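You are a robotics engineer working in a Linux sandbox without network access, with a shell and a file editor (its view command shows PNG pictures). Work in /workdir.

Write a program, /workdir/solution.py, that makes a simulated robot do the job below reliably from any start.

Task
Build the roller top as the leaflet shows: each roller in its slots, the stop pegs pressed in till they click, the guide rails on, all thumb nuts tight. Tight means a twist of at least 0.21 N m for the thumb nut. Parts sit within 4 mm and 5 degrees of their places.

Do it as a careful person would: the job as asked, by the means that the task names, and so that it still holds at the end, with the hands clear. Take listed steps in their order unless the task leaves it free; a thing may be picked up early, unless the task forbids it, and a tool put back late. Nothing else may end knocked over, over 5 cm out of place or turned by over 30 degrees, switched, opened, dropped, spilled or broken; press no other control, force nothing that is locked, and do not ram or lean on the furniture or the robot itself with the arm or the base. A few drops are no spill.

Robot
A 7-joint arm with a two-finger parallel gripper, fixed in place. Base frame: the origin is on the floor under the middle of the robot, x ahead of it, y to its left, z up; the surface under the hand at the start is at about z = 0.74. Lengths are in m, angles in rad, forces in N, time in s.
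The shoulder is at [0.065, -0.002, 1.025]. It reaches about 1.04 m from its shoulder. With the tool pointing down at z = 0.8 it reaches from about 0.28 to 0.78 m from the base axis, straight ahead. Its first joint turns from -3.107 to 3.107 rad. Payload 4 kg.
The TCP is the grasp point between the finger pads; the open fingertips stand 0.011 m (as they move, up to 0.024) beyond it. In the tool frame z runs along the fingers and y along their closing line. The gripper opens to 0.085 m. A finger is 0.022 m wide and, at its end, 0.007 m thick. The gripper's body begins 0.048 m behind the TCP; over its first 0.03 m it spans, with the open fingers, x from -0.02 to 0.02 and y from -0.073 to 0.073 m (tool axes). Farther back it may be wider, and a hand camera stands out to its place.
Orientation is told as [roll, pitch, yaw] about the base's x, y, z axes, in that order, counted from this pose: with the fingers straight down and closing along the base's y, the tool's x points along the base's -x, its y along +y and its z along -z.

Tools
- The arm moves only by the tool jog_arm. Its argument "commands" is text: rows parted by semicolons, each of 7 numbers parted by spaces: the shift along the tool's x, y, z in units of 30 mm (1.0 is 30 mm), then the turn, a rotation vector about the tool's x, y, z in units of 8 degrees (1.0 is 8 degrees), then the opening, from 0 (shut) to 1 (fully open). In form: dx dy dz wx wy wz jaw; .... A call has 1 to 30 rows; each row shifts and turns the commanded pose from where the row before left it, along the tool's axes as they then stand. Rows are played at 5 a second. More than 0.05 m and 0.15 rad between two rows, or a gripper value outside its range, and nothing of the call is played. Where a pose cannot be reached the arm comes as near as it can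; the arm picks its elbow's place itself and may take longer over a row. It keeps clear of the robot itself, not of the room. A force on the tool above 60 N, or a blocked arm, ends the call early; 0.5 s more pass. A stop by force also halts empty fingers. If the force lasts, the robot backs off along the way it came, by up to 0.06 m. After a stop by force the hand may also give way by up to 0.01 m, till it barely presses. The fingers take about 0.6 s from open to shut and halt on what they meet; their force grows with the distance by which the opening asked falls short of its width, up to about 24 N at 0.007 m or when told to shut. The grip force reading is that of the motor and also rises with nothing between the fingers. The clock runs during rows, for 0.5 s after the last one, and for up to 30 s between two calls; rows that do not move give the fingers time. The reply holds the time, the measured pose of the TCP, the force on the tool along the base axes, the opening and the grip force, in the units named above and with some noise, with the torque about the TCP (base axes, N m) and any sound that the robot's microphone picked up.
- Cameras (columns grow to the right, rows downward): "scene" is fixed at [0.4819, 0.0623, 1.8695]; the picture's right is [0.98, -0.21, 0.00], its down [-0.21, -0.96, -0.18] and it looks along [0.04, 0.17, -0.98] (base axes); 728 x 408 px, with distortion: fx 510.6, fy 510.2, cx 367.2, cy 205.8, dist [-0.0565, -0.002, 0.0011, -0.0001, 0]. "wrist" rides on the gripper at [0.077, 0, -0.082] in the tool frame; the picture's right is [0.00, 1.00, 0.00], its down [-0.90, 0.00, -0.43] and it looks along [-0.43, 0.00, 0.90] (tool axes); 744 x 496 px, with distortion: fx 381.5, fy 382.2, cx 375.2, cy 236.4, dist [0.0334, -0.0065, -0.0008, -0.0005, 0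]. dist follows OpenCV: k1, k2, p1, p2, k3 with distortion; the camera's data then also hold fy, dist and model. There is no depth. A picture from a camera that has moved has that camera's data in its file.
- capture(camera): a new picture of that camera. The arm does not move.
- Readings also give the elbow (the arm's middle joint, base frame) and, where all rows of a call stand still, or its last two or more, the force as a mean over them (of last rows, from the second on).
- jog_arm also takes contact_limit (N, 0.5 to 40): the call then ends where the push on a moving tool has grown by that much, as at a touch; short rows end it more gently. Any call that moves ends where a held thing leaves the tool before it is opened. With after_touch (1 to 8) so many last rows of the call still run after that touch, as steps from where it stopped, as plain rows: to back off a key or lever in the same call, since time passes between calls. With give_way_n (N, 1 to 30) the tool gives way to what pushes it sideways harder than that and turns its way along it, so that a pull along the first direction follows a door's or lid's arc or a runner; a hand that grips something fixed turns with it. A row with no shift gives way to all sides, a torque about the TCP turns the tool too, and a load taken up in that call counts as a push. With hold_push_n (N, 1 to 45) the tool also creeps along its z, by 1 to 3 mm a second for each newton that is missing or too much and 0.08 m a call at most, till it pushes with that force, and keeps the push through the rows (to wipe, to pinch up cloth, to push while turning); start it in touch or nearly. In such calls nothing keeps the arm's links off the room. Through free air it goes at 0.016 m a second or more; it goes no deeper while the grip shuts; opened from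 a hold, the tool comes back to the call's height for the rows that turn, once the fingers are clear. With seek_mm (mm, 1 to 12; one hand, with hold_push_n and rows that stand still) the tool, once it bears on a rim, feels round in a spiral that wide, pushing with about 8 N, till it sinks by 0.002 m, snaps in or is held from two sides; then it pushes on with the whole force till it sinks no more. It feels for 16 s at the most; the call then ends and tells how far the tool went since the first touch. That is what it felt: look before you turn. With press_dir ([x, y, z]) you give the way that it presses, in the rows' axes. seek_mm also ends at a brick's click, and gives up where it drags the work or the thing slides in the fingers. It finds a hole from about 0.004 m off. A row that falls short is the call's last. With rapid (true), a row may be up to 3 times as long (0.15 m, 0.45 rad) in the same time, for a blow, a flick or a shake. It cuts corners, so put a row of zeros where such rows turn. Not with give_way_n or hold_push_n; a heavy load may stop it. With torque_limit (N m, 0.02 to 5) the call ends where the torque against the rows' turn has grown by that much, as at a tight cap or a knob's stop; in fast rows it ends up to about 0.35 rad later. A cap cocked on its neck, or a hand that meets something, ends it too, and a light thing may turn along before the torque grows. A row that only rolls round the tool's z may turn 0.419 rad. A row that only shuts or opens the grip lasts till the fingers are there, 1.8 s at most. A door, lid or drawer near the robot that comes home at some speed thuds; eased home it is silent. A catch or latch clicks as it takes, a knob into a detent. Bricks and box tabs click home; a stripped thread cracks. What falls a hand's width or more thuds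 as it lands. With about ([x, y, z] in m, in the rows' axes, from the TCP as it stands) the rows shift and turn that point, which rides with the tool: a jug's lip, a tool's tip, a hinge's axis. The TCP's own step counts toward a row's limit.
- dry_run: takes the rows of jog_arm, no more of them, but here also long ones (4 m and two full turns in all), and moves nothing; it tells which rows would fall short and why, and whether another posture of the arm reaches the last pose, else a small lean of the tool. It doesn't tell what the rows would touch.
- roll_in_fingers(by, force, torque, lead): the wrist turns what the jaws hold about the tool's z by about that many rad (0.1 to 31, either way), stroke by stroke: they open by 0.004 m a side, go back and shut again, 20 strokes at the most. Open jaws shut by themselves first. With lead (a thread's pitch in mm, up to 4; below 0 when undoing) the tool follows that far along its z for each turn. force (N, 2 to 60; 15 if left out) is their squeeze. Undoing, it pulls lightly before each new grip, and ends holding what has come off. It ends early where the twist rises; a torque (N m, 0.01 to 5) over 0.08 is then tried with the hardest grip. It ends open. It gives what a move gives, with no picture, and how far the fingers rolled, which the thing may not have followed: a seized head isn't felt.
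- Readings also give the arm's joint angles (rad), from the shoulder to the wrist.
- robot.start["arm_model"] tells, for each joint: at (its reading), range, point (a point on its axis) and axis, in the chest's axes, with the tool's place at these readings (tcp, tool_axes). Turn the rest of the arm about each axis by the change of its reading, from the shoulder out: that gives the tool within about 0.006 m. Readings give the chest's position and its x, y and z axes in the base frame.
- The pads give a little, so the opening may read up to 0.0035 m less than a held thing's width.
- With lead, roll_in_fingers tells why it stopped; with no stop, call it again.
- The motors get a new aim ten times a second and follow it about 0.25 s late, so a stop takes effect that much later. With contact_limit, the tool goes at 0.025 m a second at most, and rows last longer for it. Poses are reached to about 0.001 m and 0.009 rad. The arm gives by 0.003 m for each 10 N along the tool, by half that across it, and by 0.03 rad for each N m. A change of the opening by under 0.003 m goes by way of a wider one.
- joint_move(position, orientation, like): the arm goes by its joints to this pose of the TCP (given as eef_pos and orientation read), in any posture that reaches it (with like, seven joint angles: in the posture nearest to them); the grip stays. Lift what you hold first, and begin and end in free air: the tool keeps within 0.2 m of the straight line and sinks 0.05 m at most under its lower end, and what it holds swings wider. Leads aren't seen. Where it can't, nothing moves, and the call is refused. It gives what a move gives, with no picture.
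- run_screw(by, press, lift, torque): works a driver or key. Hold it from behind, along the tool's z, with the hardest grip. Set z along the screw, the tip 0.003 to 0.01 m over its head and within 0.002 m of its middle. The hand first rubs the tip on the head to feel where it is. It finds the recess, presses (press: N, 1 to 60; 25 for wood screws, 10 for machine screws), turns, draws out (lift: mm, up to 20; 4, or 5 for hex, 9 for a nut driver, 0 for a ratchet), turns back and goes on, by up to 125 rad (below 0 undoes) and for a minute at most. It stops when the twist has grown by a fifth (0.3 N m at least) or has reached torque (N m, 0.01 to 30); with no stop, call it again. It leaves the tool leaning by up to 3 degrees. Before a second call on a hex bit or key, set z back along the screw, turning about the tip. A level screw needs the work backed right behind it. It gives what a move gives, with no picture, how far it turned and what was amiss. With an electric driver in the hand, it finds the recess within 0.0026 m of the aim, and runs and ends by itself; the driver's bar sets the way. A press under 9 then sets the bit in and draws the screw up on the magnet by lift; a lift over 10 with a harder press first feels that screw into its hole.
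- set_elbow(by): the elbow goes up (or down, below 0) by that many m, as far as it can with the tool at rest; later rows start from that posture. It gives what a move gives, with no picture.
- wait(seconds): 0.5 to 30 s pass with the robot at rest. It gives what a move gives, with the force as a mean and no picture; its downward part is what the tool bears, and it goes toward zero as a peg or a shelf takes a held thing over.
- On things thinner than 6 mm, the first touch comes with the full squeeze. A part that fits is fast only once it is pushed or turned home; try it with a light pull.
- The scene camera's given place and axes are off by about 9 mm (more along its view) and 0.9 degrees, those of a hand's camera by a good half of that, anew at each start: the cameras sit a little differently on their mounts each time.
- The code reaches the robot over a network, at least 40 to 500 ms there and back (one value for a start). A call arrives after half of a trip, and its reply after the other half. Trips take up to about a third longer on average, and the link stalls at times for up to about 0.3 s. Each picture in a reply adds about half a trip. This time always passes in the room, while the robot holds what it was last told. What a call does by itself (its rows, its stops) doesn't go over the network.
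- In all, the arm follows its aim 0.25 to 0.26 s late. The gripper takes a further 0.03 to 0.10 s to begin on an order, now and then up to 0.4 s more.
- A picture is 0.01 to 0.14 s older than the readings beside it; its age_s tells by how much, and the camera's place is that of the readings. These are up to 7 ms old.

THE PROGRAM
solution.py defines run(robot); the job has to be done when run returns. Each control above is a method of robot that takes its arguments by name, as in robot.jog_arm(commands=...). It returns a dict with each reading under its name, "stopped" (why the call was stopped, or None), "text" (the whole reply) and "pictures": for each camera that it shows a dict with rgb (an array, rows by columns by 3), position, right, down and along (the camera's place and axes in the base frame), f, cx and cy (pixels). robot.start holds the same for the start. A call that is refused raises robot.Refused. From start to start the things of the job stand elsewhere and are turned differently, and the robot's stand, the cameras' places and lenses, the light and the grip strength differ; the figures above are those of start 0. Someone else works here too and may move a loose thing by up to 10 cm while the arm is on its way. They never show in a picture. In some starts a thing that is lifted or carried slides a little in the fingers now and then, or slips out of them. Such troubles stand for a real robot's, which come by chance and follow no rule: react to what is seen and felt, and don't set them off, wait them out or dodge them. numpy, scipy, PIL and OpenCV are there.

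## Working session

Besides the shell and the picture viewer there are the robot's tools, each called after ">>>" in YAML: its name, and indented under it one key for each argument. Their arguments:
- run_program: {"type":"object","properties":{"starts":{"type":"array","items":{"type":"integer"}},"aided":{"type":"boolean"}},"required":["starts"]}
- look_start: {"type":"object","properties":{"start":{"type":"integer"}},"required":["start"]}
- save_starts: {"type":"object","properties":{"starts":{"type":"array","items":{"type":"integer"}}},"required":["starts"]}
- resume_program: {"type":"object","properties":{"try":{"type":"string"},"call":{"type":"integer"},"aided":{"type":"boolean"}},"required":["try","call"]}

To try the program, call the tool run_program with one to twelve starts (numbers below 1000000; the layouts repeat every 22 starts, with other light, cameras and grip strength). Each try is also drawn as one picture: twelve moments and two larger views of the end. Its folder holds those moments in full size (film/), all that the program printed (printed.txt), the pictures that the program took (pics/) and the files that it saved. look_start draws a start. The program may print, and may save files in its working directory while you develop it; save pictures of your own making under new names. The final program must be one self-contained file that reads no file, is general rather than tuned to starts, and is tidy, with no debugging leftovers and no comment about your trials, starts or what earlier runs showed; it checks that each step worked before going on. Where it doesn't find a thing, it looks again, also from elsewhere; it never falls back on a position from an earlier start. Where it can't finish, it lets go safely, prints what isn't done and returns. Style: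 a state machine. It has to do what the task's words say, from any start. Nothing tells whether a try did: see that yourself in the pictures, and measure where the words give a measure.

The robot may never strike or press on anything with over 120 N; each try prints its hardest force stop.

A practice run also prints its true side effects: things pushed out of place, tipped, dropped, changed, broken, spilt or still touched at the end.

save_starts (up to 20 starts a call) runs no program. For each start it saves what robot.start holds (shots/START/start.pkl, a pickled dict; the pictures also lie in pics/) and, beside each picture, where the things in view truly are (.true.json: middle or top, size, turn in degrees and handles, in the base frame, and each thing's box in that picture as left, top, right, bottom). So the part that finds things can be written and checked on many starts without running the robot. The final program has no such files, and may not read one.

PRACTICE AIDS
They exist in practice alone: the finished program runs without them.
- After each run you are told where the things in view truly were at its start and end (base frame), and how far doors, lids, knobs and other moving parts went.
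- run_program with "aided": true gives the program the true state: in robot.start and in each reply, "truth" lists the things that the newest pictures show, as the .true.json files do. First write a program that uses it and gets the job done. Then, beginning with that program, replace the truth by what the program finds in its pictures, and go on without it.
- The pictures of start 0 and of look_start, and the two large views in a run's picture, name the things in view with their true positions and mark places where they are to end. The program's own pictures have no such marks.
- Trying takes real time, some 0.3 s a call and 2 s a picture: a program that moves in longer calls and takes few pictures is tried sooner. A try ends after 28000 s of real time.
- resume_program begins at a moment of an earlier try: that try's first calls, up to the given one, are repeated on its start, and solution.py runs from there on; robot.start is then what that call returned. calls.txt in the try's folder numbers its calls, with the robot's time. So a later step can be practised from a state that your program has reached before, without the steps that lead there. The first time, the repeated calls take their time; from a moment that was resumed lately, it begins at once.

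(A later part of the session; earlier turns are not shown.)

View /workdir/dev/v/a.png

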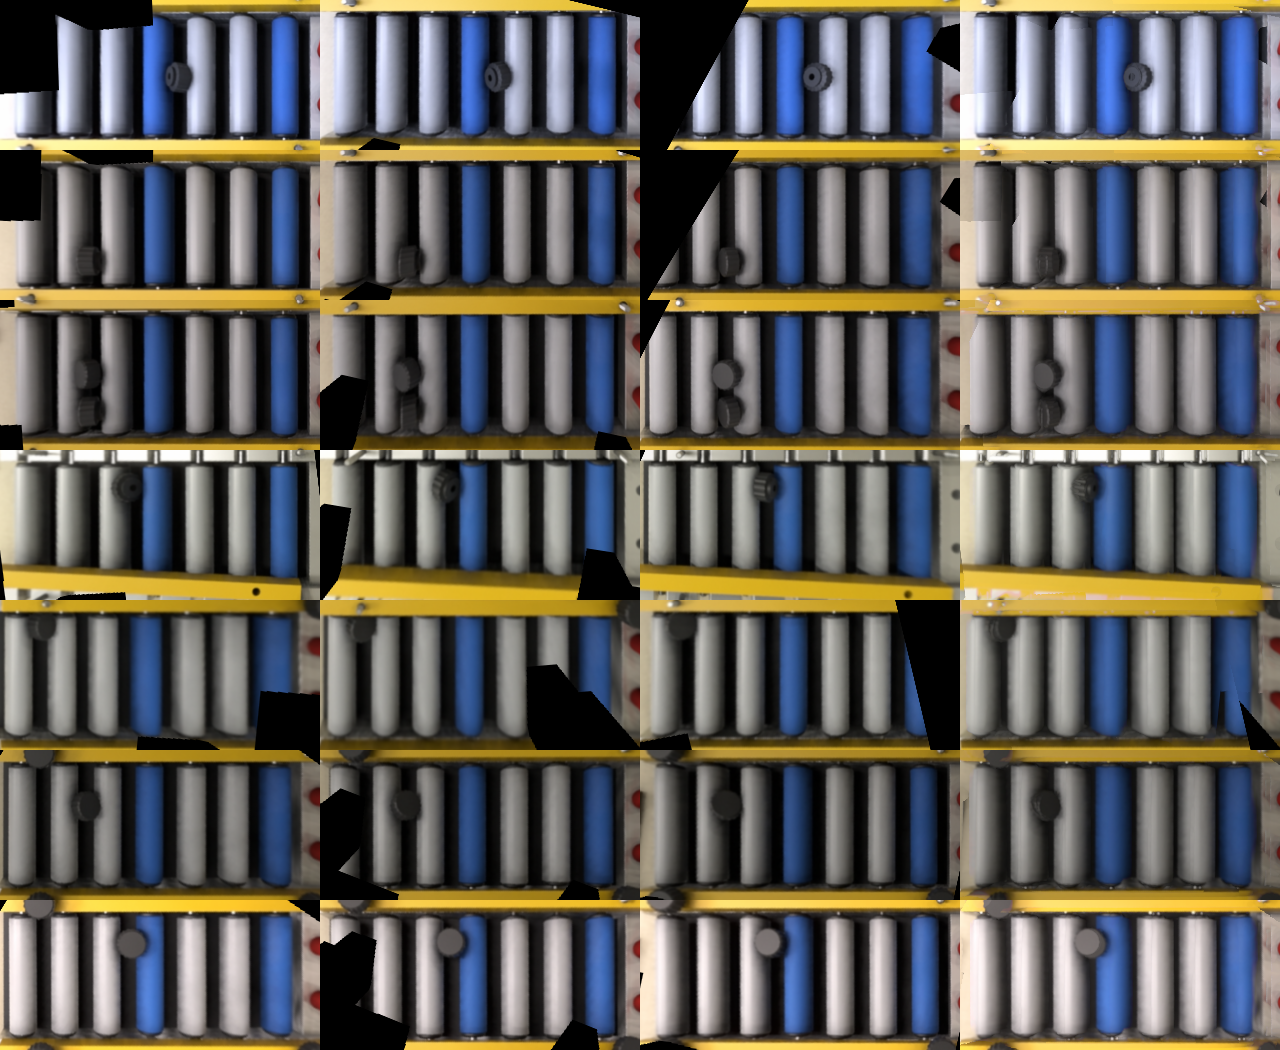

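```bash
cd /workdir; ls; wc -l dev/p*.py; cat dev/p2_find.py
```

```text
dev
dev_015
dev_017
dev_019
dev_022
pics
runs
shots
solution.py
solution_023_final.py
start0
  646 dev/p1_head.py
  255 dev/p2_find.py
  232 dev/p3_arm.py
  208 dev/p4_plan.py
  570 dev/p5_job.py
 1911 total


# ----------------------------------------------------------------------------------- finding

MAP_STEP = 0.003
LEAFLET_HALF, LEAFLET_LEAN = (0.21, 0.15), np.radians(30)
CLUTTER_TOP = 0.024
SURE, FARTHEST = 1.35, 0.95
STRAY_HEIGHTS = (0.010, 0.023, 0.036, 0.049, 0.062)
GROOVE_X = (SLOT_X[1:] + SLOT_X[:-1]) / 2
GROOVE_ROLLER_Z, GROOVE_NUT_Z = 0.045, 0.037    # of parts that lie on two rollers


@dataclass(eq=False)
class Part:
    kind: Kind
    place: np.ndarray
    merit: float = 0.0      # how well the pictures bear it out
    quarters: int = 0       # quarter turns from its proper way up
    stray: bool = False

    @property
    def level(self):
        """Its pose, but with z toward the side that lies up."""
        return self.place @ pose(axes=turn(Y * np.pi / 2 * self.quarters * (not self.kind.long)))

    @property
    def solid(self):
        return self.kind.solid(self.place)


def matches(image, grid, stencil, size, yaws, spacing, least=0.25):
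    """Yields the poses at which a stencil, given as (inside, outside) of u and v, suits the map best."""
    ticks = MAP_STEP * np.arange(-int(size / MAP_STEP), int(size / MAP_STEP) + 1)
    x, y = np.meshgrid(ticks, ticks)
    best, best_yaw = np.full(image.shape, -1, np.float32), np.zeros(image.shape)
    for yaw in yaws:
        inside, outside = stencil(x * np.cos(yaw) + y * np.sin(yaw), y * np.cos(yaw) - x * np.sin(yaw))
        kernel = np.float32(inside / inside.sum() - outside / outside.sum())
        score = cv2.filter2D(image, -1, kernel, borderType=cv2.BORDER_CONSTANT)
        best_yaw[score > best] = yaw
        best = np.maximum(best, score)
    while best.max() > least:
        at = np.unravel_index(best.argmax(), best.shape)
        place = pose(grid[at], turn(Z * best_yaw[at]))
        yield best[at], place
        best[(np.abs(carry(inverse(place), grid)[..., :2]) < spacing).all(-1)] = -1


def candidates(views, kind, centre, radius, height, least=0.25):
    """Yields the places, best first, where something has the outline and colour of the kind."""
    length, width = kind.half[:2]
    rounding = 0.0 if kind.long else width

    def stencil(u, v):
        gap = Solid(pose(), (length, width, 1.0), rounding).distance(np.stack([u, v, 0 * u], -1))
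        return gap < -0.001, (gap > 0.003) & (gap < 0.012)

    image, grid = from_above(views, kind.colour, np.r_[centre[:2], height], radius + length, MAP_STEP)
    yaws = np.linspace(0, np.pi, int(np.clip(3.5 * length / width, 36, 72)), endpoint=False) if kind.long else [0.0]
    spacing = (length + 0.012, width + 0.012)
    return matches(image, grid, stencil, np.hypot(length, width) + 0.012, yaws, spacing, least)


def on_table(frame):
    return pose((*frame[:2, 3], TABLE_Z), turn(Z * yaw_of(frame)))


def find_frame(views, centre, radius, solids, built):
    for _, place in itertools.islice(candidates(views, FRAME, centre, radius, TABLE_Z + 0.015), 4):
        fits = [fit(views, FRAME, on_table(place) @ pose(axes=turn(Z * half_turn)), (0.02, 0.02, 0.025, 0, 0, 0.08),
                    solids, built=built) for half_turn in (0, np.pi)]
        best = max(fits, key=lambda f: f.support)
        log('frame?', [(f.support, f.found) for f in fits])  #D
        if best.support > 0.55 and best.found > 80:
            return on_table(best.place)
    return None


def track_frame(views, frame, solids, built):
    """The frame as measured anew near where it was, or None."""
    play = np.array([1, 1, 0, 0, 0, 3.5])
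    fits = [(trust, fit(views, FRAME, frame, reach * play, solids, search=trust < 1, built=built))
            for reach, trust in ((0.002, 1.0), (0.005, 0.95), (0.016, 0.85))]
    best = max(fits, key=lambda f: f[0] * f[1].support)[1]
    log('frame', [f.support for _, f in fits], best.found, between(frame, best.place) * 1e3)  #D
    return on_table(best.place) if best.support > 0.5 and best.found >= 30 else None


def find_leaflet(views, frame):
    """The leaflet leans back from its lower edge, which parts the table from its paper."""
    def stencil(u, v):
        inside = (np.abs(u) < LEAFLET_HALF[0] - 0.01) & (v > 0) & (v < 0.03)
        return inside, 1.0 * (np.abs(u) < LEAFLET_HALF[0]) * (v < 0) * (v > -0.012) + \
            1.0 * (np.abs(np.abs(u) - LEAFLET_HALF[0] - 0.035) < 0.025) * (v > 0) * (v < 0.03)

    image, grid = from_above(views, "paper", frame[:3, 3], 0.55, MAP_STEP)
    yaws = azimuth_of(frame[:3, 3]) - np.pi / 2 + np.linspace(-1, 1, 50)
    for score, place in itertools.islice(matches(image, grid, stencil, 0.28, yaws, (0.3, 0.03)), 6):
        along, across, _ = np.abs(carry(inverse(frame), place[:3, 3]))
        if score > 0.3 and along < 0.24 and 0.11 < across < 0.34 and radius_of(place[:3, 3]) > radius_of(frame[:3, 3]):
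            leaning = place @ pose(axes=turn(X * -LEAFLET_LEAN))
            return [block(leaning, (-LEAFLET_HALF[0], 0, 0), (LEAFLET_HALF[0], 0.08, 2 * LEAFLET_HALF[1]))]
    return []


def behind(frame):
    """All the room behind the frame that a leaflet could take up."""
    yaw = yaw_of(frame) + np.pi * (frame[:3, 1] @ (frame[:3, 3] - SHOULDER) < 0)
    leaning = pose(frame[:3, 3], turn(Z * yaw)) @ pose(0.12 * Y, turn(X * -LEAFLET_LEAN))
    return [block(leaning, (-0.34, 0, 0), (0.34, 0.2, 2 * LEAFLET_HALF[1]))]


def over_frame(frame, place, margin=0.0):
    return (np.abs(carry(inverse(frame), place[:3, 3])[:2]) < np.array(FRAME.half[:2]) + margin).all()


def find_parts(views, kind, wanted, frame, solids, doubted):
    """The likeliest parts of a kind that wait on the table. Doubted places have to look all the better."""
    play = (0.012, 0.008, 0.006, 0, 0, 0.06) if kind.long else (0.008, 0.008, 0.002, 0, 0, 0)
    found = []
    for score, place in itertools.islice(candidates(views, kind, frame[:3, 3], 0.66, TABLE_Z + kind.rest), 14):
        if sum(part.merit > SURE for part in found) == wanted:
            break
        sightings = sum(share([view], kind.colour, place[None, :3, 3], solids) > 0 for view in views)
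        if not sightings or radius_of(place[:3, 3]) > FARTHEST or over_frame(frame, place, 0.012 * (kind is PLAIN)):
            continue
        result = fit(views, kind, place, play, solids)
        doubts = sum(apart(result.place, other) < 0.015 for other in doubted)
        merit = result.support + score - 0.5 * doubts - 0.3 * (sightings < 2)
        log('cand', kind.name, score, result.support, result.found, result.place[:3, 3])  #D
        level = abs(result.place[2, 3] - place[2, 3]) < 0.007
        new = all(apart(result.place, part.place) > kind.width for part in found)
        if level and new and result.found >= 20 and result.support > 0.4 and merit > 0.3:
            found.append(Part(kind, result.place, merit))
    return sorted(found, key=lambda part: -part.merit)[:wanted]


def fit_long(views, kind, lead, solids):
    """A roller or rail near the lead, at whatever slope: (evidence, part). A rail on its side shows no holes."""
    slope = 0.016 / kind.half[0]
    play = np.array((0.015, 0.008, 0.010, 0, 0.6 * slope, 0.07))
    fits = [fit(views, kind, lead @ pose(axes=turn(Y * k * slope)), play, solids) for k in range(-2, 3)]
    best = fit(views, kind, max(fits, key=lambda f: f.evidence).place, play / 2, solids)
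    holed = slide_to_holes(views, best.place, 0.02) if kind is RAIL else best.place
    return best.evidence, Part(kind, best.place if holed is None else holed, quarters=int(holed is None), stray=True)


def fit_short(views, kind, lead, solids):
    """A peg or nut near the lead: (evidence, part). It stands, lies or stands on its head, or else leans."""
    body = pose(Z * np.mean(PEG_BODY if kind is PEG else NUT_BODY))

    def lying(yaw, tilt):
        return turn(Z * yaw) @ turn(Y * -tilt)

    def guesses(tilt, count):
        return [lead @ pose(axes=lying(2 * np.pi * k / count, tilt)) @ inverse(body) for k in range(count)]

    def refit(place, shift, lean):
        swing = max(lean, 0.3) * np.hypot(*place[:2, 2])
        return fit(views, kind, place, (shift, shift, shift, lean, lean, swing), solids, np.eye(3))

    def best_of(places, leans):
        for shift, lean, kept in zip((0.008, 0.006, 0.003), leans, (3, 2, 1)):
            fits = sorted((refit(place, shift, lean) for place in places), key=lambda f: -f.evidence)
            places = [f.place for f in fits[:kept]]
        return fits[0]

    def with_foot(result):
        foot = fit(views, FEET[kind], result.place, (0.002, 0.002, 0.002, 0, 0, 0), solids)
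        log('  foot', result.evidence, result.support, foot.evidence, result.place[2, 2])  #D
        return result.evidence + 2 * foot.evidence

    best = best_of(guesses(0, 1) + guesses(np.pi, 1) + guesses(np.pi / 2, 12), (0, 0, 0))
    if best.support < 0.8:
        leaning = best_of(guesses(np.pi / 4, 8) + [best.place], (0.4, 0.3, 0.15))
        log('  leaning', best.evidence, best.support, leaning.evidence, leaning.support, leaning.place[2, 2])  #D
        best = leaning if leaning.evidence > best.evidence + 0.1 * best.tried else best
    best = max(best, refit(best.place @ body @ pose(axes=FLIP) @ inverse(body), 0.002, 0), key=with_foot)
    axis = best.place[:3, 2]
    tilt = np.arctan2(np.hypot(*axis[:2]), axis[2])
    place = pose(best.place[:3, 3], lying(np.arctan2(-axis[1], -axis[0]), tilt))
    return best.evidence, Part(kind, place, quarters=round(tilt / (np.pi / 2)), stray=True)


def dark_spot(views, frame, solids):
    """Where a groove between the rollers is darker than the rest of it and the other grooves: (score, pose)."""
    along, across = np.linspace(-0.06, 0.06, 31), np.linspace(-0.012, 0.012, 9)
    grid = carry(frame, [(x + d, y, GROOVE_NUT_Z + 0.002) for x in GROOVE_X for y in along for d in across])
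    darker = count = 0.0
    for view in views:
        pixels = view.project(grid)[None]
        hidden = np.any([view.read(view.open, pixels)[0] < 0.9] + [s.hides(grid, view.eye) for s in solids], axis=0)
        light = np.ma.array(np.log(view.read(view.rgb, pixels)[0].sum(-1) + 30), mask=hidden)
        light = light.reshape(-1, len(along), len(across))
        for axis in (1, 0):
            light = light - np.ma.median(light, axis=axis, keepdims=True)
        darker, count = darker - light.clip(-0.7, 0).filled(0).sum(2), count + light.count(2)
    spot = cv2.blur(darker, (5, 1)) / (cv2.blur(count, (5, 1)) + 4)
    groove, at = np.unravel_index(spot.argmax(), spot.shape)
    log('spot', spot.max(1).round(2), along[at])  #D
    return 5 * spot.max(), frame @ pose((GROOVE_X[groove], np.clip(along[at], -0.05, 0.05), GROOVE_NUT_Z))


def groove_leads(views, kind, frame, solids):
    """Where a part may lie on two rollers, so that no outline sets it off: (score, pose)."""
    if kind is NUT:
        return [dark_spot(views, frame, solids)]
    places = [frame @ pose((x, 0, GROOVE_ROLLER_Z), turn(Z * np.pi / 2)) for x in GROOVE_X if kind in ROLLERS]
    return [(1.0, place) for place in places if share(views, kind.colour, place[None, :3, 3]) > 0.8]


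def find_stray(views, kind, centre, radius, frame, solids, known):
    """The likeliest part of a kind near centre, however and on whatever it lies, but for the known ones."""
    def is_free(place, *more):
        return all(solid.distance(place[:3, 3]) > 0.002 for solid in [*known, *solids, *more])

    cores = [solid.core for solid in solids]
    leads = [(score, lead) for score, lead in groove_leads(views, kind, frame, cores)
             if score > 0.2 and apart(lead, pose(centre)) < 1.5 * radius]
    bed = [block(frame, (SLOT_X[0], -WALL_IN + 0.004, 0), (SLOT_X[-1], WALL_IN - 0.004, 0.07))] * (kind is NUT)
    for height in TABLE_Z + np.array(STRAY_HEIGHTS):
        blanked = [view.without([s for s in known if s.place[2, 3] + s.half[2] > height]) for view in views]
        found = candidates(blanked, kind, centre, radius, height, 0.12)
        leads += itertools.islice((lead for lead in found if is_free(lead[1], *bed)), 3)
    most, best, tried = 20, None, []
    for score, lead in sorted(leads, key=lambda lead: -lead[0]):
        if len(tried) == 4 + 4 * kind.long or most > 20 * len(views) or \
                any(np.linalg.norm((lead - other)[:3, 3]) < 0.02 for other in tried):
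            continue
        tried.append(lead)
        evidence, part = (fit_long if kind.long else fit_short)(views, kind, lead, cores)
        log('stray?', kind.name, score, lead[:3, 3], evidence, part.place[:3, 3], part.quarters, part.place[2, 2])  #D
        if evidence > most and part.place[2, 3] > TABLE_Z + 0.004 and is_free(part.place):
            most, best = evidence, part
    return best


class Clutter:
    """What shows in a colour on the table, but for the given parts, as something that low fingers keep away from."""

    def __init__(self, views, centre, colour, least, but=()):
        image, grid = from_above(views, colour, np.r_[centre[:2], TABLE_Z + 0.015], 0.7, MAP_STEP)
        for part in but:
            image[part.solid.distance(grid) < 0.012] = -0.5
        taken = cv2.morphologyEx(np.uint8(image > least), cv2.MORPH_OPEN, np.ones((3, 3), np.uint8))
        self.gaps = MAP_STEP * (cv2.distanceTransform(1 - taken, cv2.DIST_L2, 3) -
                                cv2.distanceTransform(taken, cv2.DIST_L2, 3))
        self.corner = grid[0, 0, :2]

    def distance(self, points):
        """Its height is only guessed, so that depth within it counts for little."""
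        i, j = np.moveaxis(np.clip((points[..., :2] - self.corner) / MAP_STEP + 0.5, 0, len(self.gaps) - 1), -1, 0)
        gap = np.maximum(self.gaps[j.astype(int), i.astype(int)], points[..., 2] - TABLE_Z - CLUTTER_TOP)
        return np.maximum(gap, 0.1 * gap - 0.003)
```

```bash
cd /workdir; cat dev/p1_head.py; cat dev/t21.py dev/t22.py dev/cases.py
```

```text
"""Builds the roller top: brake rollers, plain rollers, stop pegs, guide rails, thumb nuts.

The scene camera tells roughly where the work lies. Everything else is measured with the wrist
camera, by fitting edge models of the parts to its pictures, and checked by touch.
Lengths are in m, angles in rad, forces in N. Poses are 4 x 4 matrices in the base frame.
"""
import copy
import enum
import functools
import itertools
from dataclasses import dataclass

import cv2
import numpy as np
from scipy.spatial.transform import Rotation

# The frame, from its middle on the table: x toward the peg holes, z up.
FRAME_HALF = 0.175
WALL_IN, WALL_OUT, WALL_TOP = 0.0645, 0.0805, 0.034
SLOT_X = -0.150 + 0.044 * np.arange(7)
SLOT_HALF, SLOT_MOUTH, SLOT_FLOOR = 0.0046, 0.0068, 0.020
PLATE_TOP = 0.007
BAR_X, BAR_TOP = 0.1408, 0.026
HOLE_X, HOLE_Y, HOLE_R, PEG_SEAT_Z = 0.158, 0.028, 0.0053, 0.037
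STUD_X, STUD_Y, STUD_R, STUD_TOP = 0.128, 0.0725, 0.0029, 0.0608

# The parts, each from its middle. Rollers and rails lie along x, pegs and nuts stand along z.
ROLLER_R, ROLLER_BODY, ROLLER_CAP, ROLLER_PIN_R = 0.014, 0.059, 0.062, 0.004
PEG_R, PEG_HALF, PEG_BODY, PEG_PIN_R = 0.00975, 0.025, (-0.0102, 0.0238), 0.0045
RAIL_R, RAIL_HALF, RAIL_HOLE_R = 0.008, 0.170, 0.0036
NUT_R, NUT_HALF, NUT_BODY, NUT_CAP_R, NUT_CAP_Z = 0.0139, 0.0085, (-0.004, 0.0073), 0.0127, 0.0088
NUT_HUB_R, NUT_HUB_Z, NUT_HOLE_R = 0.0095, -0.0083, 0.003

TABLE_Z = 0.74
CARRY_Z = TABLE_Z + 0.078       # nothing that is carried hangs lower
RACK_Z = 0.020
BRAKE_SLOTS = (3, 6)

# The hand and the arm.
TIP = 0.0237
PAD_HALF = 0.011
FULL_OPENING = 0.085
SHOULDER = np.array([0.06, 0.0, 1.025])
UPPER_ARM, FOREARM, WRIST_BACK = 0.4208, 0.3145, 0.3095
NEAREST, REACH, MOST_TWIST, MOST_BEND = 0.26, 0.726, 2.6, 1.95
STEEP, MOST_TILT = 0.8, 1.2
CAMERA_LEAN = 0.445

X, Y, Z = np.eye(3)
FLIP = np.diag([1.0, -1.0, -1.0])


# ---------------------------------------------------------------------------------- geometry

def wrap(angle):
    return (angle + np.pi) % (2 * np.pi) - np.pi


def unit(v):
    return v / (np.linalg.norm(v, axis=-1, keepdims=True) + 1e-12)


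def ramp(value, low, high):
    return np.clip((value - low) / (high - low), 0, 1)


def turn(vector):
    return Rotation.from_rotvec(vector).as_matrix()


def turn_of(matrix):
    return Rotation.from_matrix(matrix).as_rotvec()


def pose(position=(0, 0, 0), axes=np.eye(3)):
    result = np.eye(4)
    result[:3, :3], result[:3, 3] = axes, position
    return result


def inverse(p):
    return pose(-p[:3, :3].T @ p[:3, 3], p[:3, :3].T)


def carry(p, points):
    return np.asarray(points) @ p[:3, :3].T + p[:3, 3]


def shifted(p, by):
    return pose(p[:3, 3] + by, p[:3, :3])


def turned(p, vector, about):
    r = turn(vector)
    return pose(about + r @ (p[:3, 3] - about), r @ p[:3, :3])


def yaw_of(p):
    return np.arctan2(p[1, 0], p[0, 0])


def tool_axes(heading, pitch=0.0, roll=0.0):
    """Fingers down with the camera toward heading; pitch swings the fingers that way too."""
    return turn(Z * heading) @ turn(X * (np.pi + roll)) @ turn(Y * pitch)


def apart(a, b):
    return np.linalg.norm(a[:2, 3] - b[:2, 3])


@dataclass
class Solid:
    """A box with rounded edges that may hide a thing or stand in the hand's way."""
    place: np.ndarray
    half: tuple
    radius: float = 0.0

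    @property
    def core(self):
        """A sharp-edged box of about the same outline."""
        return Solid(self.place, np.array(self.half) - 0.25 * self.radius)

    def distance(self, points):
        q = np.abs(carry(inverse(self.place), points)) - self.half + self.radius
        return np.linalg.norm(np.maximum(q, 0), axis=-1) + np.minimum(q.max(-1), 0) - self.radius

    def hides(self, points, eye):
        back = inverse(self.place)
        p = carry(back, points)
        ray = carry(back, eye) - p + 1e-9
        half = np.array(self.half) - 0.0004
        a, b = (-half - p) / ray, (half - p) / ray
        enter, leave = np.minimum(a, b).max(1), np.maximum(a, b).min(1)
        return (leave > enter) & (leave > 0) & (enter < 1)


def block(place, low, high):
    low, high = np.array(low), np.array(high)
    return Solid(place @ pose((low + high) / 2), np.abs(high - low) / 2)


def hand_boxes(opening):
    """Corners of the boxes that make up the two fingers, in the tool frame."""
    half, back = opening / 2, 0.013 * (opening / FULL_OPENING) ** 3
    boxes = [((-PAD_HALF, half, -0.014), (PAD_HALF, half + 0.0075, TIP)),
             ((-0.008, half, -0.020), (0.008, half + 0.0135, 0.015)),
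             ((-0.019, min(half, 0.012), -0.050), (0.019, half + 0.0135, -0.019)),
             ((-0.0135, half, -0.050), (0.0135, half + 0.033, -0.020))]
    return [(np.array(low) * (1, side, 1) - Z * back, np.array(high) * (1, side, 1) - Z * back)
            for low, high in boxes for side in (-1, 1)]


def body_boxes(opening):
    """Those of the gripper's body, the camera and the wrist."""
    span = min(opening / 2 + 0.045, 0.073)
    return [((-0.020, -span, -0.078), (0.020, span, -0.048)), ((-0.040, -0.064, -0.150), (0.040, 0.064, -0.078)),
            ((0.040, -0.045, -0.125), (0.102, 0.045, -0.070)), ((-0.062, -0.030, -0.130), (-0.040, 0.030, -0.088)),
            ((-0.048, -0.048, -0.330), (0.082, 0.048, -0.150))]


def skin(low, high, spacing):
    """Points on the faces of a box."""
    ticks = [np.linspace(a, b, int(abs(b - a) / spacing) + 2) for a, b in zip(low, high)]
    points = np.array(list(itertools.product(*ticks)))
    return points[(np.isclose(points, low) | np.isclose(points, high)).any(1)]


@functools.lru_cache(maxsize=None)
def hand_points(opening):
    return np.vstack([skin(*box, 0.009) for box in hand_boxes(opening)] +
                     [skin(*box, 0.025) for box in body_boxes(opening)])


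def corners(low, high):
    return np.array(list(itertools.product(*zip(low, high))))


# ---------------------------------------------------------------------------------- pictures

CLIPPED = 250
TABLE_OVER_PLATE = np.array([2.66, 2.52, 2.17])


def table_tint(picture):
    """The commonest bright colour of a downward picture, which is that of the table."""
    rgb = picture["rgb"][::4, ::4].reshape(-1, 3) + 1.0
    rgb = rgb[(rgb.mean(1) > min(np.median(rgb.mean(1)), 130)) & (rgb.max(1) < CLIPPED)]
    hue = np.log(rgb[:, [0, 2]] / rgb[:, [1]])
    counts, red, blue = np.histogram2d(*hue.T, bins=100, range=[(-0.75, 0.75)] * 2)
    i, j = np.unravel_index(cv2.GaussianBlur(counts, (0, 0), 1.2).argmax(), counts.shape)
    return np.median(rgb[np.abs(hue - (red[i], blue[j])).max(1) < 0.05], axis=0)


def camera_pose(picture):
    axes = np.array([picture["right"], picture["down"], picture["along"]]).T
    return pose(picture["position"], turn(turn_of(axes)))


class View:
    """A picture with its camera. That of the wrist sits at mount on the tool."""

    def __init__(self, picture, tint, tool=None, mount=None, opening=None, margin=4):
        self.picture, self.tool, self.opening = picture, tool, opening
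        self.rgb = cv2.GaussianBlur(picture["rgb"].astype(np.float32), (0, 0), 0.7)
        self.size = np.array(self.rgb.shape[1::-1])
        self.tint = np.float32(tint)
        self.layers = {}
        self.set_mount(mount, margin)

    def set_mount(self, mount, margin=4):
        """Places the camera, and marks the pixels that the fingers leave open."""
        self.camera = camera_pose(self.picture) if self.tool is None else self.tool @ mount
        self.eye = self.camera[:3, 3]
        fingers = [] if self.tool is None else [block(self.tool, *box) for box in hand_boxes(self.opening)]
        self.open = self.beside(fingers, margin)

    def beside(self, solids, margin):
        """Marks the pixels that show none of the solids."""
        covered = np.zeros(self.rgb.shape[:2], np.uint8)
        for solid in solids:
            outline = self.project(carry(solid.place, corners(-solid.core.half, solid.core.half)))
            cv2.fillConvexPoly(covered, cv2.convexHull(outline.astype(np.int32)), 1)
        return np.float32(cv2.dilate(covered, np.ones((2 * margin + 1,) * 2, np.uint8)) == 0)

    def without(self, solids):
        """The same view with those solids blanked out."""
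        view = copy.copy(self)
        view.open = self.open * self.beside(solids, 1)
        return view

    def project(self, points):
        p = self.picture
        q = (points - self.eye) @ self.camera[:3, :3]
        depth = np.maximum(q[..., 2], 1e-3)
        x, y = np.clip(q[..., 0] / depth, -2, 2), np.clip(q[..., 1] / depth, -2, 2)
        k1, k2, p1, p2 = p["dist"][:4]
        r = x * x + y * y
        gain = 1 + k1 * r + k2 * r * r
        return np.stack([p["f"] * (x * gain + 2 * p1 * x * y + p2 * (r + 2 * x * x)) + p["cx"],
                         p["fy"] * (y * gain + p1 * (r + 2 * y * y) + 2 * p2 * x * y) + p["cy"]], -1)

    @staticmethod
    def read(image, pixels, how=cv2.INTER_LINEAR):
        pixels = np.float32(pixels)
        return cv2.remap(image, pixels[..., 0], pixels[..., 1], how)

    def colour(self, name):
        """How much each pixel looks like the named colour, from 0 to 1."""
        if not self.layers:
            raw = cv2.GaussianBlur(self.rgb, (0, 0), 0.7)
            soft = (raw + 2) / self.tint
            soft = np.where(raw > CLIPPED, soft.max(2, keepdims=True), soft)    # glare passes for table
            r, g, b = soft[..., 0], soft[..., 1], soft[..., 2]
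            cool, green = np.log(b / r), np.log(g / r)
            plain = ramp(np.abs(cool), 0.15, 0.08) * ramp(np.abs(green), 0.10, 0.05)
            lit = g[(plain > 0.9) & (g > 0.5)]
            value = soft.mean(2) / (np.median(lit) if lit.size > 0.05 * g.size else 1.0)
            table = plain * ramp(value, 0.35, 0.5)
            red = ramp(green, -0.55, -0.85) * ramp(cool, -0.2, -0.4)
            yellow = ramp(np.log(b / g), -0.16, -0.32) * ramp(green / np.minimum(cool, -0.01), 0.36, 0.27)
            grey = ramp(cool, 0.06, 0.15) * ramp(cool, 0.9, 0.6)
            dark = ramp(value, 0.62, 0.42) * ramp(cool, -0.2, -0.05) * ramp(cool, 0.9, 0.6)
            self.layers = {
                "table": table, "thing": 1 - table, "red": red, "yellow": yellow,
                "blue": ramp(cool, 0.6, 0.95) * ramp(np.log(b / g), 0.3, 0.5),
                "grey": grey * ramp(value, 0.27, 0.42),
                "paper": np.maximum(grey * ramp(value, 0.25, 0.4), 0.5 * (raw.min(2) > CLIPPED)),
                "dark": np.maximum(dark, grey * ramp(value, 0.85, 0.65)),
                "wood": ramp(cool, -0.15, -0.28) * ramp(green, -0.1, -0.18) * (1 - red) * (1 - yellow)}
        return np.float32(self.layers[name])


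def plate_tint(view, frame):
    """The table's colour in this light, judged by the frame's dark floor, which no glare washes out."""
    pixels = view.project(carry(frame, skin((-0.11, -0.04, PLATE_TOP), (0.11, 0.04, PLATE_TOP), 0.005)))[None]
    return TABLE_OVER_PLATE * np.median(view.read(view.rgb, pixels)[view.read(view.open, pixels) > 0.9] + 1, axis=0)


def share(views, colour, points, solids=()):
    """The mean of a colour over the points, wherever they are in sight."""
    total, count = 0.0, 0
    for view in views:
        visible = in_sight(points, view.eye, solids)
        if len(visible):
            pixels = view.project(visible)[None]
            seen = view.read(view.open, pixels) > 0.9
            total, count = total + view.read(view.colour(colour), pixels)[seen].sum(), count + seen.sum()
    return total / max(count, 1)


def from_above(views, colour, centre, radius, step):
    """A map of a colour on the level plane through centre, from -0.5 to 0.5 (0: unseen), and its points."""
    ticks = np.arange(-radius, radius, step)
    grid = centre + ticks[None, :, None] * X + ticks[:, None, None] * Y
    total = count = np.zeros(grid.shape[:2], np.float32)
    for view in views:
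        pixels = view.project(grid)
        seen = view.read(view.open, pixels) > 0.9
        total, count = total + (view.read(view.colour(colour), pixels) - 0.5) * seen, count + seen
    return total / np.maximum(count, 1), grid


# ------------------------------------------------------------------------------- edge models
# An edge sample is a row: its point, the way its edge runs, and the way into its surface.

def line(a, b, count, inward=Z):
    a, b = np.array(a, float), np.array(b, float)
    points = a + (b - a) * (np.arange(count)[:, None] + 1) / (count + 1)
    return np.hstack([points, np.tile(unit(b - a), (count, 1)), np.tile(inward, (count, 1))])


def ring(centre, radius, count, axis=Z, inward=1.0):
    u = Y if axis[0] else X
    angle = np.arange(count)[:, None] * 2 * np.pi / count
    out = np.cos(angle) * u + np.sin(angle) * np.cross(axis, u)
    return np.hstack([centre + radius * out, np.cross(axis, out), -inward * out])


def flanks(eye, axis, radius, low, high, count, base=np.zeros(3)):
    """The two straight edges that a cylinder shows to the eye."""
    toward = eye - base - ((eye - base) @ axis) * axis
    cosine = min(radius / np.linalg.norm(toward), 0.9)
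    edges = []
    for side in (-1, 1):
        out = cosine * unit(toward) + side * np.sqrt(1 - cosine ** 2) * np.cross(axis, unit(toward))
        edges.append(line(base + radius * out + low * axis, base + radius * out + high * axis, count, -out))
    return np.vstack(edges)


def cylinder(eye, axis, radius, low, high, count, capped=False):
    """The outline of a cylinder; if capped, that of its side alone."""
    edges = [flanks(eye, axis, radius, low, high, count)]
    for end, way in ((low, -axis), (high, axis)):
        rim = ring(end * axis, radius, 40, axis)
        side_seen = (unit(eye - rim[:, :3]) * -rim[:, 6:]).sum(1)
        if (eye - end * axis) @ way > 0 and not capped:
            edges.append(rim[side_seen < 0])
        else:
            rim[:, 6:] = -way
            edges.append(rim[side_seen > (0.25 if capped else 0)])
    return np.vstack(edges)


def roller_edges(eye):
    return cylinder(eye, X, ROLLER_R, -ROLLER_BODY, ROLLER_BODY, 30, capped=True)


def peg_edges(eye):
    return cylinder(eye, Z, PEG_R, *PEG_BODY, 10)


def nut_edges(eye):
    cap = ring(NUT_CAP_Z * Z, NUT_CAP_R, 40)
    near = ((unit(eye - cap[:, :3]) * cap[:, 6:]).sum(1) < 0.1) & (unit(eye)[2] > 0.3)
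    return np.vstack([cylinder(eye, Z, NUT_R, *NUT_BODY, 4), cap[near]])


def pin_edges(eye):
    pin = cylinder(eye, Z, PEG_PIN_R, 0.001 - PEG_HALF, PEG_BODY[0], 8, capped=eye[2] > -PEG_HALF)
    body = block(pose(), (-PEG_R, -PEG_R, PEG_BODY[0]), (PEG_R, PEG_R, PEG_BODY[1]))
    return in_sight(pin, eye, [body])


def hub_edges(eye):
    if unit(eye)[2] < -0.5:
        return ring(NUT_HUB_Z * Z, NUT_HOLE_R, 24)
    hub = cylinder(eye, Z, NUT_HUB_R, NUT_HUB_Z, NUT_BODY[0], 4)
    body = block(pose(), (-NUT_CAP_R, -NUT_CAP_R, NUT_BODY[0]), (NUT_CAP_R, NUT_CAP_R, NUT_HALF))
    return in_sight(hub[hub[:, 2] < NUT_BODY[0] - 0.0005], eye, [body])


def rail_edges(eye):
    half = np.array([RAIL_HALF, RAIL_R, RAIL_R])
< truncated lines 374-446 >
...     # how far under its middle the fingertips may reach
    entry: float = 0.0      # how far over its seat it first meets the frame
    home: float = 0.0       # how far over its seat it may come to rest when it is set down

    @property
    def long(self):
        return self.half[0] > 0.05

    def solid(self, place):
        return Solid(place, self.half, 0.0 if self is RAIL else 0.7 * min(self.half))


ROLLER_BOX = (ROLLER_CAP, ROLLER_R, ROLLER_R)
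FRAME = Kind("roller frame", frame_edges, "thing", (FRAME_HALF, WALL_OUT, WALL_TOP))
BRAKE = Kind("brake roller", roller_edges, "blue", ROLLER_BOX, 0.028, RACK_Z, 0.012, 0.014, 0.003)
PLAIN = Kind("plain roller", roller_edges, "grey", ROLLER_BOX, 0.028, RACK_Z, 0.012, 0.014, 0.003)
PEG = Kind("stop peg", peg_edges, "red", (PEG_R, PEG_R, PEG_HALF), 0.020, PEG_HALF, 0.001, 0.015, 0.0135)
RAIL = Kind("guide rail", rail_edges, "yellow", (RAIL_HALF, RAIL_R, RAIL_R), 0.016, RAIL_R, 0.003, 0.027, 0.003)
NUT = Kind("thumb nut", nut_edges, "dark", (NUT_R, NUT_R, NUT_HALF), 0.028, NUT_HALF, 0.006, 0.011, 0.009)
ROLLERS = (BRAKE, PLAIN)
BUILD_ORDER = (BRAKE, PLAIN, PEG, RAIL, NUT)
# What tells a part's lower end from its upper one.
FEET = {PEG: Kind("pin", pin_edges, "thing", PEG.half), NUT: Kind("hub", hub_edges, "thing", NUT.half)}


# ----------------------------------------------------------------------------------- fitting

PROFILE_STEP = 0.5
SCATTER = np.random.default_rng(0).uniform(-1, 1, (4000, 6))


@dataclass
class Fit:
    place: np.ndarray
    support: float = 0.0    # share of the edge samples in sight that found an edge
    found: int = 0          # how many did
    tried: int = 0          # how many were in sight

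    @property
    def evidence(self):
        return self.found - 0.5 * self.tried


@dataclass
class Profiles:
    """Edge strength across the model's edges in one view, and how the edges move with the pose."""
    points: np.ndarray
    slope: np.ndarray
    offsets: np.ndarray
    strength: np.ndarray
    trust: float = 1.0

    def rows(self, about, axes):
        return np.hstack([self.slope @ axes, np.cross(self.points - about, self.slope) @ axes])

    def peaks(self):
        """The offset of the likeliest edge for each sample, and whether there is one."""
        s = self.strength
        crest = (s[:, 1:-1] >= s[:, :-2]) & (s[:, 1:-1] > s[:, 2:])
        near = np.exp(-0.5 * (self.offsets[1:-1] / self.offsets[-1]) ** 2)
        k = (crest * s[:, 1:-1] * near).argmax(1) + 1
        before, peak, after = (s[np.arange(len(s)), k + d] for d in (-1, 0, 1))
        fine = np.clip(0.5 * (before - after) / np.minimum(before - 2 * peak + after, -1e-6), -0.5, 0.5)
        return self.offsets[k] + fine * PROFILE_STEP, crest.any(1) & (peak > 0.03)


def profiles(view, kind, place, solids, span):
    edges = kind.edges(carry(inverse(place), view.eye))
    axes = place[:3, :3]
    edges = np.hstack([carry(place, edges[:, :3]), edges[:, 3:6] @ axes.T, edges[:, 6:] @ axes.T])
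    edges = in_sight(edges, view.eye, solids)
    pixels = view.project(edges[:, :3])
    inside = (pixels > 4).all(1) & (pixels < view.size - 5).all(1)
    inside[inside] = view.open[pixels[inside, 1].astype(int), pixels[inside, 0].astype(int)] > 0
    if inside.sum() < 4:
        return None
    points, pixels, edges = edges[inside, :3], pixels[inside], edges[inside]
    motion = np.stack([view.project(points + 1e-4 * e) - pixels for e in (X, Y, Z)], -1) / 1e-4
    along = unit(np.einsum("nij,nj->ni", motion, edges[:, 3:6]))
    across = np.c_[-along[:, 1], along[:, 0]]
    across *= np.where(np.einsum("ni,nij,nj->n", across, motion, edges[:, 6:]) > 0, -1, 1)[:, None]
    count = int(span / PROFILE_STEP) + 5
    offsets = np.arange(-count, count + 1) * PROFILE_STEP
    track = pixels[:, None] + offsets[None, :, None] * across[:, None]
    rgb = sum(view.read(view.rgb, track + d * along[:, None], cv2.INTER_CUBIC) for d in (-1, 0, 1)) / 3
    step = np.linalg.norm(rgb[:, 5:-3] - rgb[:, 3:-5], axis=2)
    strength = step / (np.linalg.norm(rgb, axis=2).mean(1, keepdims=True) + 60)
    if kind.colour != "thing":
        colour = view.read(view.colour(kind.colour), track)
        weight = ramp(colour[:, :-8] - colour[:, 8:], 0.05, 0.4)
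        if kind is PLAIN:       # it may lie against the frame, which is as grey
            weight = np.maximum(weight, 0.5 * colour[:, :-8])
        if kind is NUT:         # its top may shine grey, and the frame's floor is as dark
            weight = np.maximum(weight, 0.7 * np.maximum(colour, view.read(view.colour("grey"), track))[:, :-8])
        if kind is RAIL:        # its holes are yellow inside, but dark
            weight = np.maximum(weight, ramp(rgb[:, :-8, 0] / (rgb[:, 8:, 0] + 5), 1.5, 2.0))
        strength *= weight
    strength *= view.read(view.open, track[:, 4:-4]) > 0.9
    return Profiles(points, np.einsum("ni,nij->nj", across, motion), offsets[4:-4], strength)


def nudged(place, change, axes):
    return shifted(turned(place, axes @ change[3:], place[:3, 3]), axes @ change[:3])


def robust_step(rows, offsets, prior, pull, scale=2.0):
    """Least squares for rows @ step = offsets that discounts outliers and keeps near pull."""
    step = np.zeros(rows.shape[1])
    for _ in range(6):
        weight = 1 / (1 + ((offsets - rows @ step) / scale) ** 2)
        normal = (rows.T * weight) @ rows + np.diag(prior ** -2.0)
        step = np.linalg.solve(normal, (rows.T * weight) @ offsets + pull / prior ** 2)
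        scale = max(0.6, scale * 0.7)
    return step


def all_profiles(view, kind, place, solids, span, built):
    """The profiles of a model and of the parts built into it, which are given as (kind, local pose)."""
    bodies = [k.solid(place @ local) for k, local in built]
    taken = [profiles(view, kind, place, [*solids, *bodies], span)]
    for (k, local), own in zip(built, bodies):
        others = [body for body in bodies if body is not own]
        taken.append(profiles(view, k, place @ local, [*solids, *others, *frame_solids(place)], span))
        if taken[-1] is not None:
            taken[-1].trust = 0.4       # they have some play in their seats
    return [p for p in taken if p is not None]


def vote(views, kind, place, solids, play, axes, built):
    """The change of pose within play that brings the most edge samples onto edges."""
    changes = np.vstack([np.zeros(6), SCATTER * play])
    score = np.zeros(len(changes))
    for view in views:
        scale = view.picture["f"] / np.linalg.norm(view.eye - place[:3, 3])
        span = np.clip(scale * (max(play[:3]) + 0.5 * max(kind.half) * max(play[3:])), 4, 60)
        for p in all_profiles(view, kind, place, solids, span, built):
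            soft = cv2.GaussianBlur(np.float32(np.tanh(p.strength / 0.08)), (0, 1), 1 + span / 8, sigmaY=0.01)
            index = (p.rows(place[:3, 3], axes) @ changes.T - p.offsets[0]) / PROFILE_STEP + 0.5
            score += np.take_along_axis(soft, np.clip(index, 0, soft.shape[1] - 1).astype(int), 1).sum(0)
    return changes[(score * (1 - 0.03 * ((changes / play) ** 2).sum(1))).argmax()]


def fit(views, kind, guess, play, solids=(), axes=None, search=True, built=()):
    """Fits a model. play bounds the shifts along and the turns about the given axes."""
    axes = guess[:3, :3] if axes is None else axes
    play = np.maximum(play, 1e-6)
    place, total = guess, np.zeros(6)
    if search:
        for part in (1.0, 0.35):
            change = vote(views, kind, place, solids, play * part, axes, built)
            place, total = nudged(place, change, axes), total + change
    for span in (4.0, 3.0, 2.5):
        taken = [p for view in views for p in all_profiles(view, kind, place, solids, span, built)]
        if not taken:
            return Fit(guess)
        rows = np.vstack([p.rows(place[:3, 3], axes) for p in taken])
        offsets, valid = (np.concatenate(part) for part in zip(*(p.peaks() for p in taken)))
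        trust = np.concatenate([np.full(len(p.points), p.trust) for p in taken])
        rows, offsets = rows * trust[:, None], offsets * trust
        change = robust_step(rows[valid], offsets[valid], play / 2, -total)
        place, total = nudged(place, change, axes), total + change
    good = valid & (np.abs(offsets - rows @ change) < (1.6 if kind is NUT else 1.1))
    return Fit(place, good.mean(), int(good.sum()), len(good))


def slide_to_holes(views, rail, reach=0.055):
    """The rail's pose, slid along its length till its holes are where they are seen; None if none is seen."""
    shifts = np.arange(-reach, reach, 0.0005)
    score = np.zeros(len(shifts))
    for view, x in itertools.product(views, (-STUD_X, STUD_X)):
        hole, face = [-0.0015 * X, 0 * X, 0.0015 * X], [-0.008 * np.sign(x) * X, -0.0055 * Y, 0.0055 * Y]
        pixels = view.project(carry(rail, np.array(hole + face)[:, None] + (x + shifts)[:, None] * X + RAIL_R * Z))
        red = view.read(view.rgb, pixels)[..., 0] + 5
        seen = (view.read(view.open, pixels).min(0) > 0.9) & (view.read(view.colour("yellow"), pixels)[3:].min(0) > 0.3)
        score += seen * np.maximum(0.9 - red[:3].mean(0) / red[3:].min(0), 0)
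    return rail @ pose(shifts[score.argmax()] * X) if score.max() > 0.15 else None


def calibrate(views, places, mount):
    """The camera's true mount and the frame's pose, from the frame as fitted in each view."""
    place = places[0]
    prior = np.array([0.02, 0.02, 0.0005, 1e-5, 1e-5, 0.05] + [0.006] * 3 + [0.01] * 3)
    total = np.zeros(12)
    total[2] = place[2, 3] - TABLE_Z
    for span in (2.5, 5.0, 4.0, 3.0, 2.5, 2.5):
        rows, offsets = [], []
        for view, own in zip(views, places):
            p = profiles(view, FRAME, own, (), span)
            offset, valid = p.peaks()
            gap = p.points - carry(place @ inverse(own), p.points)
            offsets.append((offset + (p.slope * gap).sum(1))[valid])
            rows.append(np.hstack([p.rows(place[:3, 3], np.eye(3)), -p.rows(view.eye, view.camera[:3, :3])])[valid])
        rows, offsets = np.vstack(rows), np.concatenate(offsets)
        change = robust_step(rows, offsets, prior, -total, scale=2.0 if places[0] is places[-1] else 20.0)
        total += change
        place = nudged(place, change[:6], np.eye(3))
        mount = mount @ pose(change[6:9], turn(change[9:]))
        places = [place] * len(views)
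        for view in views:
            view.set_mount(mount, 8)
    return mount, place
exec(open('/workdir/dev/tl.py').read())
C=pickle.load(open('/workdir/dev/cases.pkl','rb')); S=make_seats()
sel=sys.argv[1]
idx=[i for i,c in enumerate(C) if sel in c['kind']] if not sel[0].isdigit() else list(map(int,sel.split(',')))
if 'v' in sys.argv[2:]:
    def log(*a): print('    ',*a)
if '0' in sys.argv[2:]: idx=idx[0::2]
if '1' in sys.argv[2:]: idx=idx[1::2]
ims=[]
for i in idx:
    c=C[i]; kind=K[c['kind']]; views=[lv(c['run'],n)[0] for n in c['ns']]; frame=c['frame']; t=c['true']; seated=[S[k] for k in c['seated']]
    known=[kind.solid(pose(u['centre'],turn(Z*np.radians(u['yaw']+90*(kind in ROLLERS))))) for u in c['others']]+[kind.solid(frame@s.local) for s in seated if s.kind is kind]
    solids=frame_solids(frame)+[s.kind.solid(frame@s.local) for s in seated]
    six=len(views)==6
    t0=time.time(); part=find_stray(views,kind,np.array(t['centre']) if six else c['point'],0.03 if six else 0.17,frame,solids,known)
    s='%3d %s %s n%d off %3.0f z %.3f tilt %3s'%(i,c['run'][2:3]+c['run'][-3:],kind.name,len(views),1e3*np.linalg.norm((t['centre']-c['point'])[:2]),t['centre'][2]-.74,t.get('tilt'))
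    if part is None: print(s,'NONE BAD',round(time.time()-t0,1))
    else:
        e=(part.place[:3,3]-t['centre'])*1e3; tilt=np.degrees(np.arccos(np.clip(part.place[2,2],-1,1)))
        bad=np.linalg.norm(e[:2])>2.3 or abs(e[2])>3.5 or (not kind.long and abs(tilt-t['tilt'])>20)
        print(s,'| err',e.round(1),'tilt %.0f'%tilt,'q',part.quarters,'%.1fs'%(time.time()-t0),'BAD'*bool(bad))
    if 'p' in sys.argv[2:]:
      place=pose(t['centre']) if part is None else part.place
      for v in views[-3:]:
        h=int(36+14*(kind is not NUT)+350*kind.half[0]*(2 if kind.long else 0))+15*six
        im=draw(v,kind,place,solids,zoom=3,half=h)
        if im.shape[0]!=im.shape[1] or not im.size: im=np.zeros((200,200,3),np.uint8)
        im=cv2.resize(im,(200,200),interpolation=cv2.INTER_AREA); cv2.putText(im,str(i),(2,12),0,.45,(255,0,255),1); ims.append(im)
    sys.stdout.flush()
if ims: mont(ims,'/workdir/dev/v/a.png',9,1)
exec(open('/workdir/dev/tl.py').read())
C=pickle.load(open('/workdir/dev/cases.pkl','rb')); ims=[]
for i in (46,50,52,65,211,239,268):
    c=C[i]; F=c['frame']
    g=carry(F,np.arange(-.17,.15,.001)[None,:,None]*X+np.arange(.075,-.075,-.001)[:,None,None]*Y+0.038*Z)
    row=[v.read(v.rgb,v.project(g))*v.read(v.open,v.project(g))[...,None] for v in (lv(c['run'],n)[0] for n in c['ns'])]
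    row.append(np.max(row,axis=0))
    ims+=[np.uint8(r[...,::-1]) for r in row]
mont(ims,'/workdir/dev/v/a.png',4,1)
exec(open('/workdir/dev/drops.py').read())
def case(run,kind,ns,point):
    vs=[lv(run,n) for n in ns]; frame=vs[1][1]['frame']; ts=[]
    for _,q in vs:
        for t in q['truth']:
            if t['name']==kind.name and all(np.linalg.norm(np.array(t['centre'])-u['centre'])>0.01 for u in ts): ts.append(t)
    allt=[t for _,q in vs for t in q['truth'] if t['name'] in K]
    seated=[k for k,s in enumerate(make_seats()) if any(t['name']==s.kind.name and np.linalg.norm(t['centre']-(frame@s.local)[:3,3])<0.004 for t in allt)]
    S=make_seats()
    ts=[t for t in ts if not any(S[k].kind is kind and np.linalg.norm(t['centre']-(frame@S[k].local)[:3,3])<0.004 for k in seated)]
    before=[t for n in range(max(ns[0]-12,1),ns[0]-1) for t in lv(run,n)[1]['truth'] or [] if t['name']==kind.name]
    new=[t for t in ts if all(np.linalg.norm(np.array(t['centre'])-u['centre'])>0.004 for u in before)] or ts
    if not new: return None
    t=min(new if len(ns)==3 else ts,key=lambda t:np.linalg.norm(t['centre'][:2]-point[:2]))
    return dict(run=run,kind=kind.name,ns=ns,point=point,frame=frame,true=t,others=[u for u in ts if u is not t],seated=seated)
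C=[]
for d in drops('01[89]*'):
    C.append(case(d['run'],d['kind'],d['n'][:3],d['point']))
for r in runs(sys.argv[1]):
    L=open(rd(r)+'/log.txt').read()
    for m in re.finditer(r'== SEARCH.*?(?=\n *\S+ == )',L,re.S):
        s=m.group(0); ns=list(map(int,re.findall(r'picture (\d+)',s))); k=re.search(r'stray\? (\w+ \w+)',s)
        if not k: continue
        for part in (ns[:3],ns)[:1+(len(ns)==6)]:
            v,_=lv(r,part[-2]); a=v.camera[:3,2]; point=v.eye+a*(0.76-v.eye[2])/a[2]
            c=case(r,K[k.group(1)],part,point)
            if c and not any(o and o['run']==r and len(o['ns'])==len(part) and np.linalg.norm(np.array(o['true']['centre'])-c['true']['centre'])<0.002 for o in C): C.append(c)
C=[c for c in C if c]; pickle.dump(C,open('/workdir/dev/cases.pkl','wb')); print(len(C))
```

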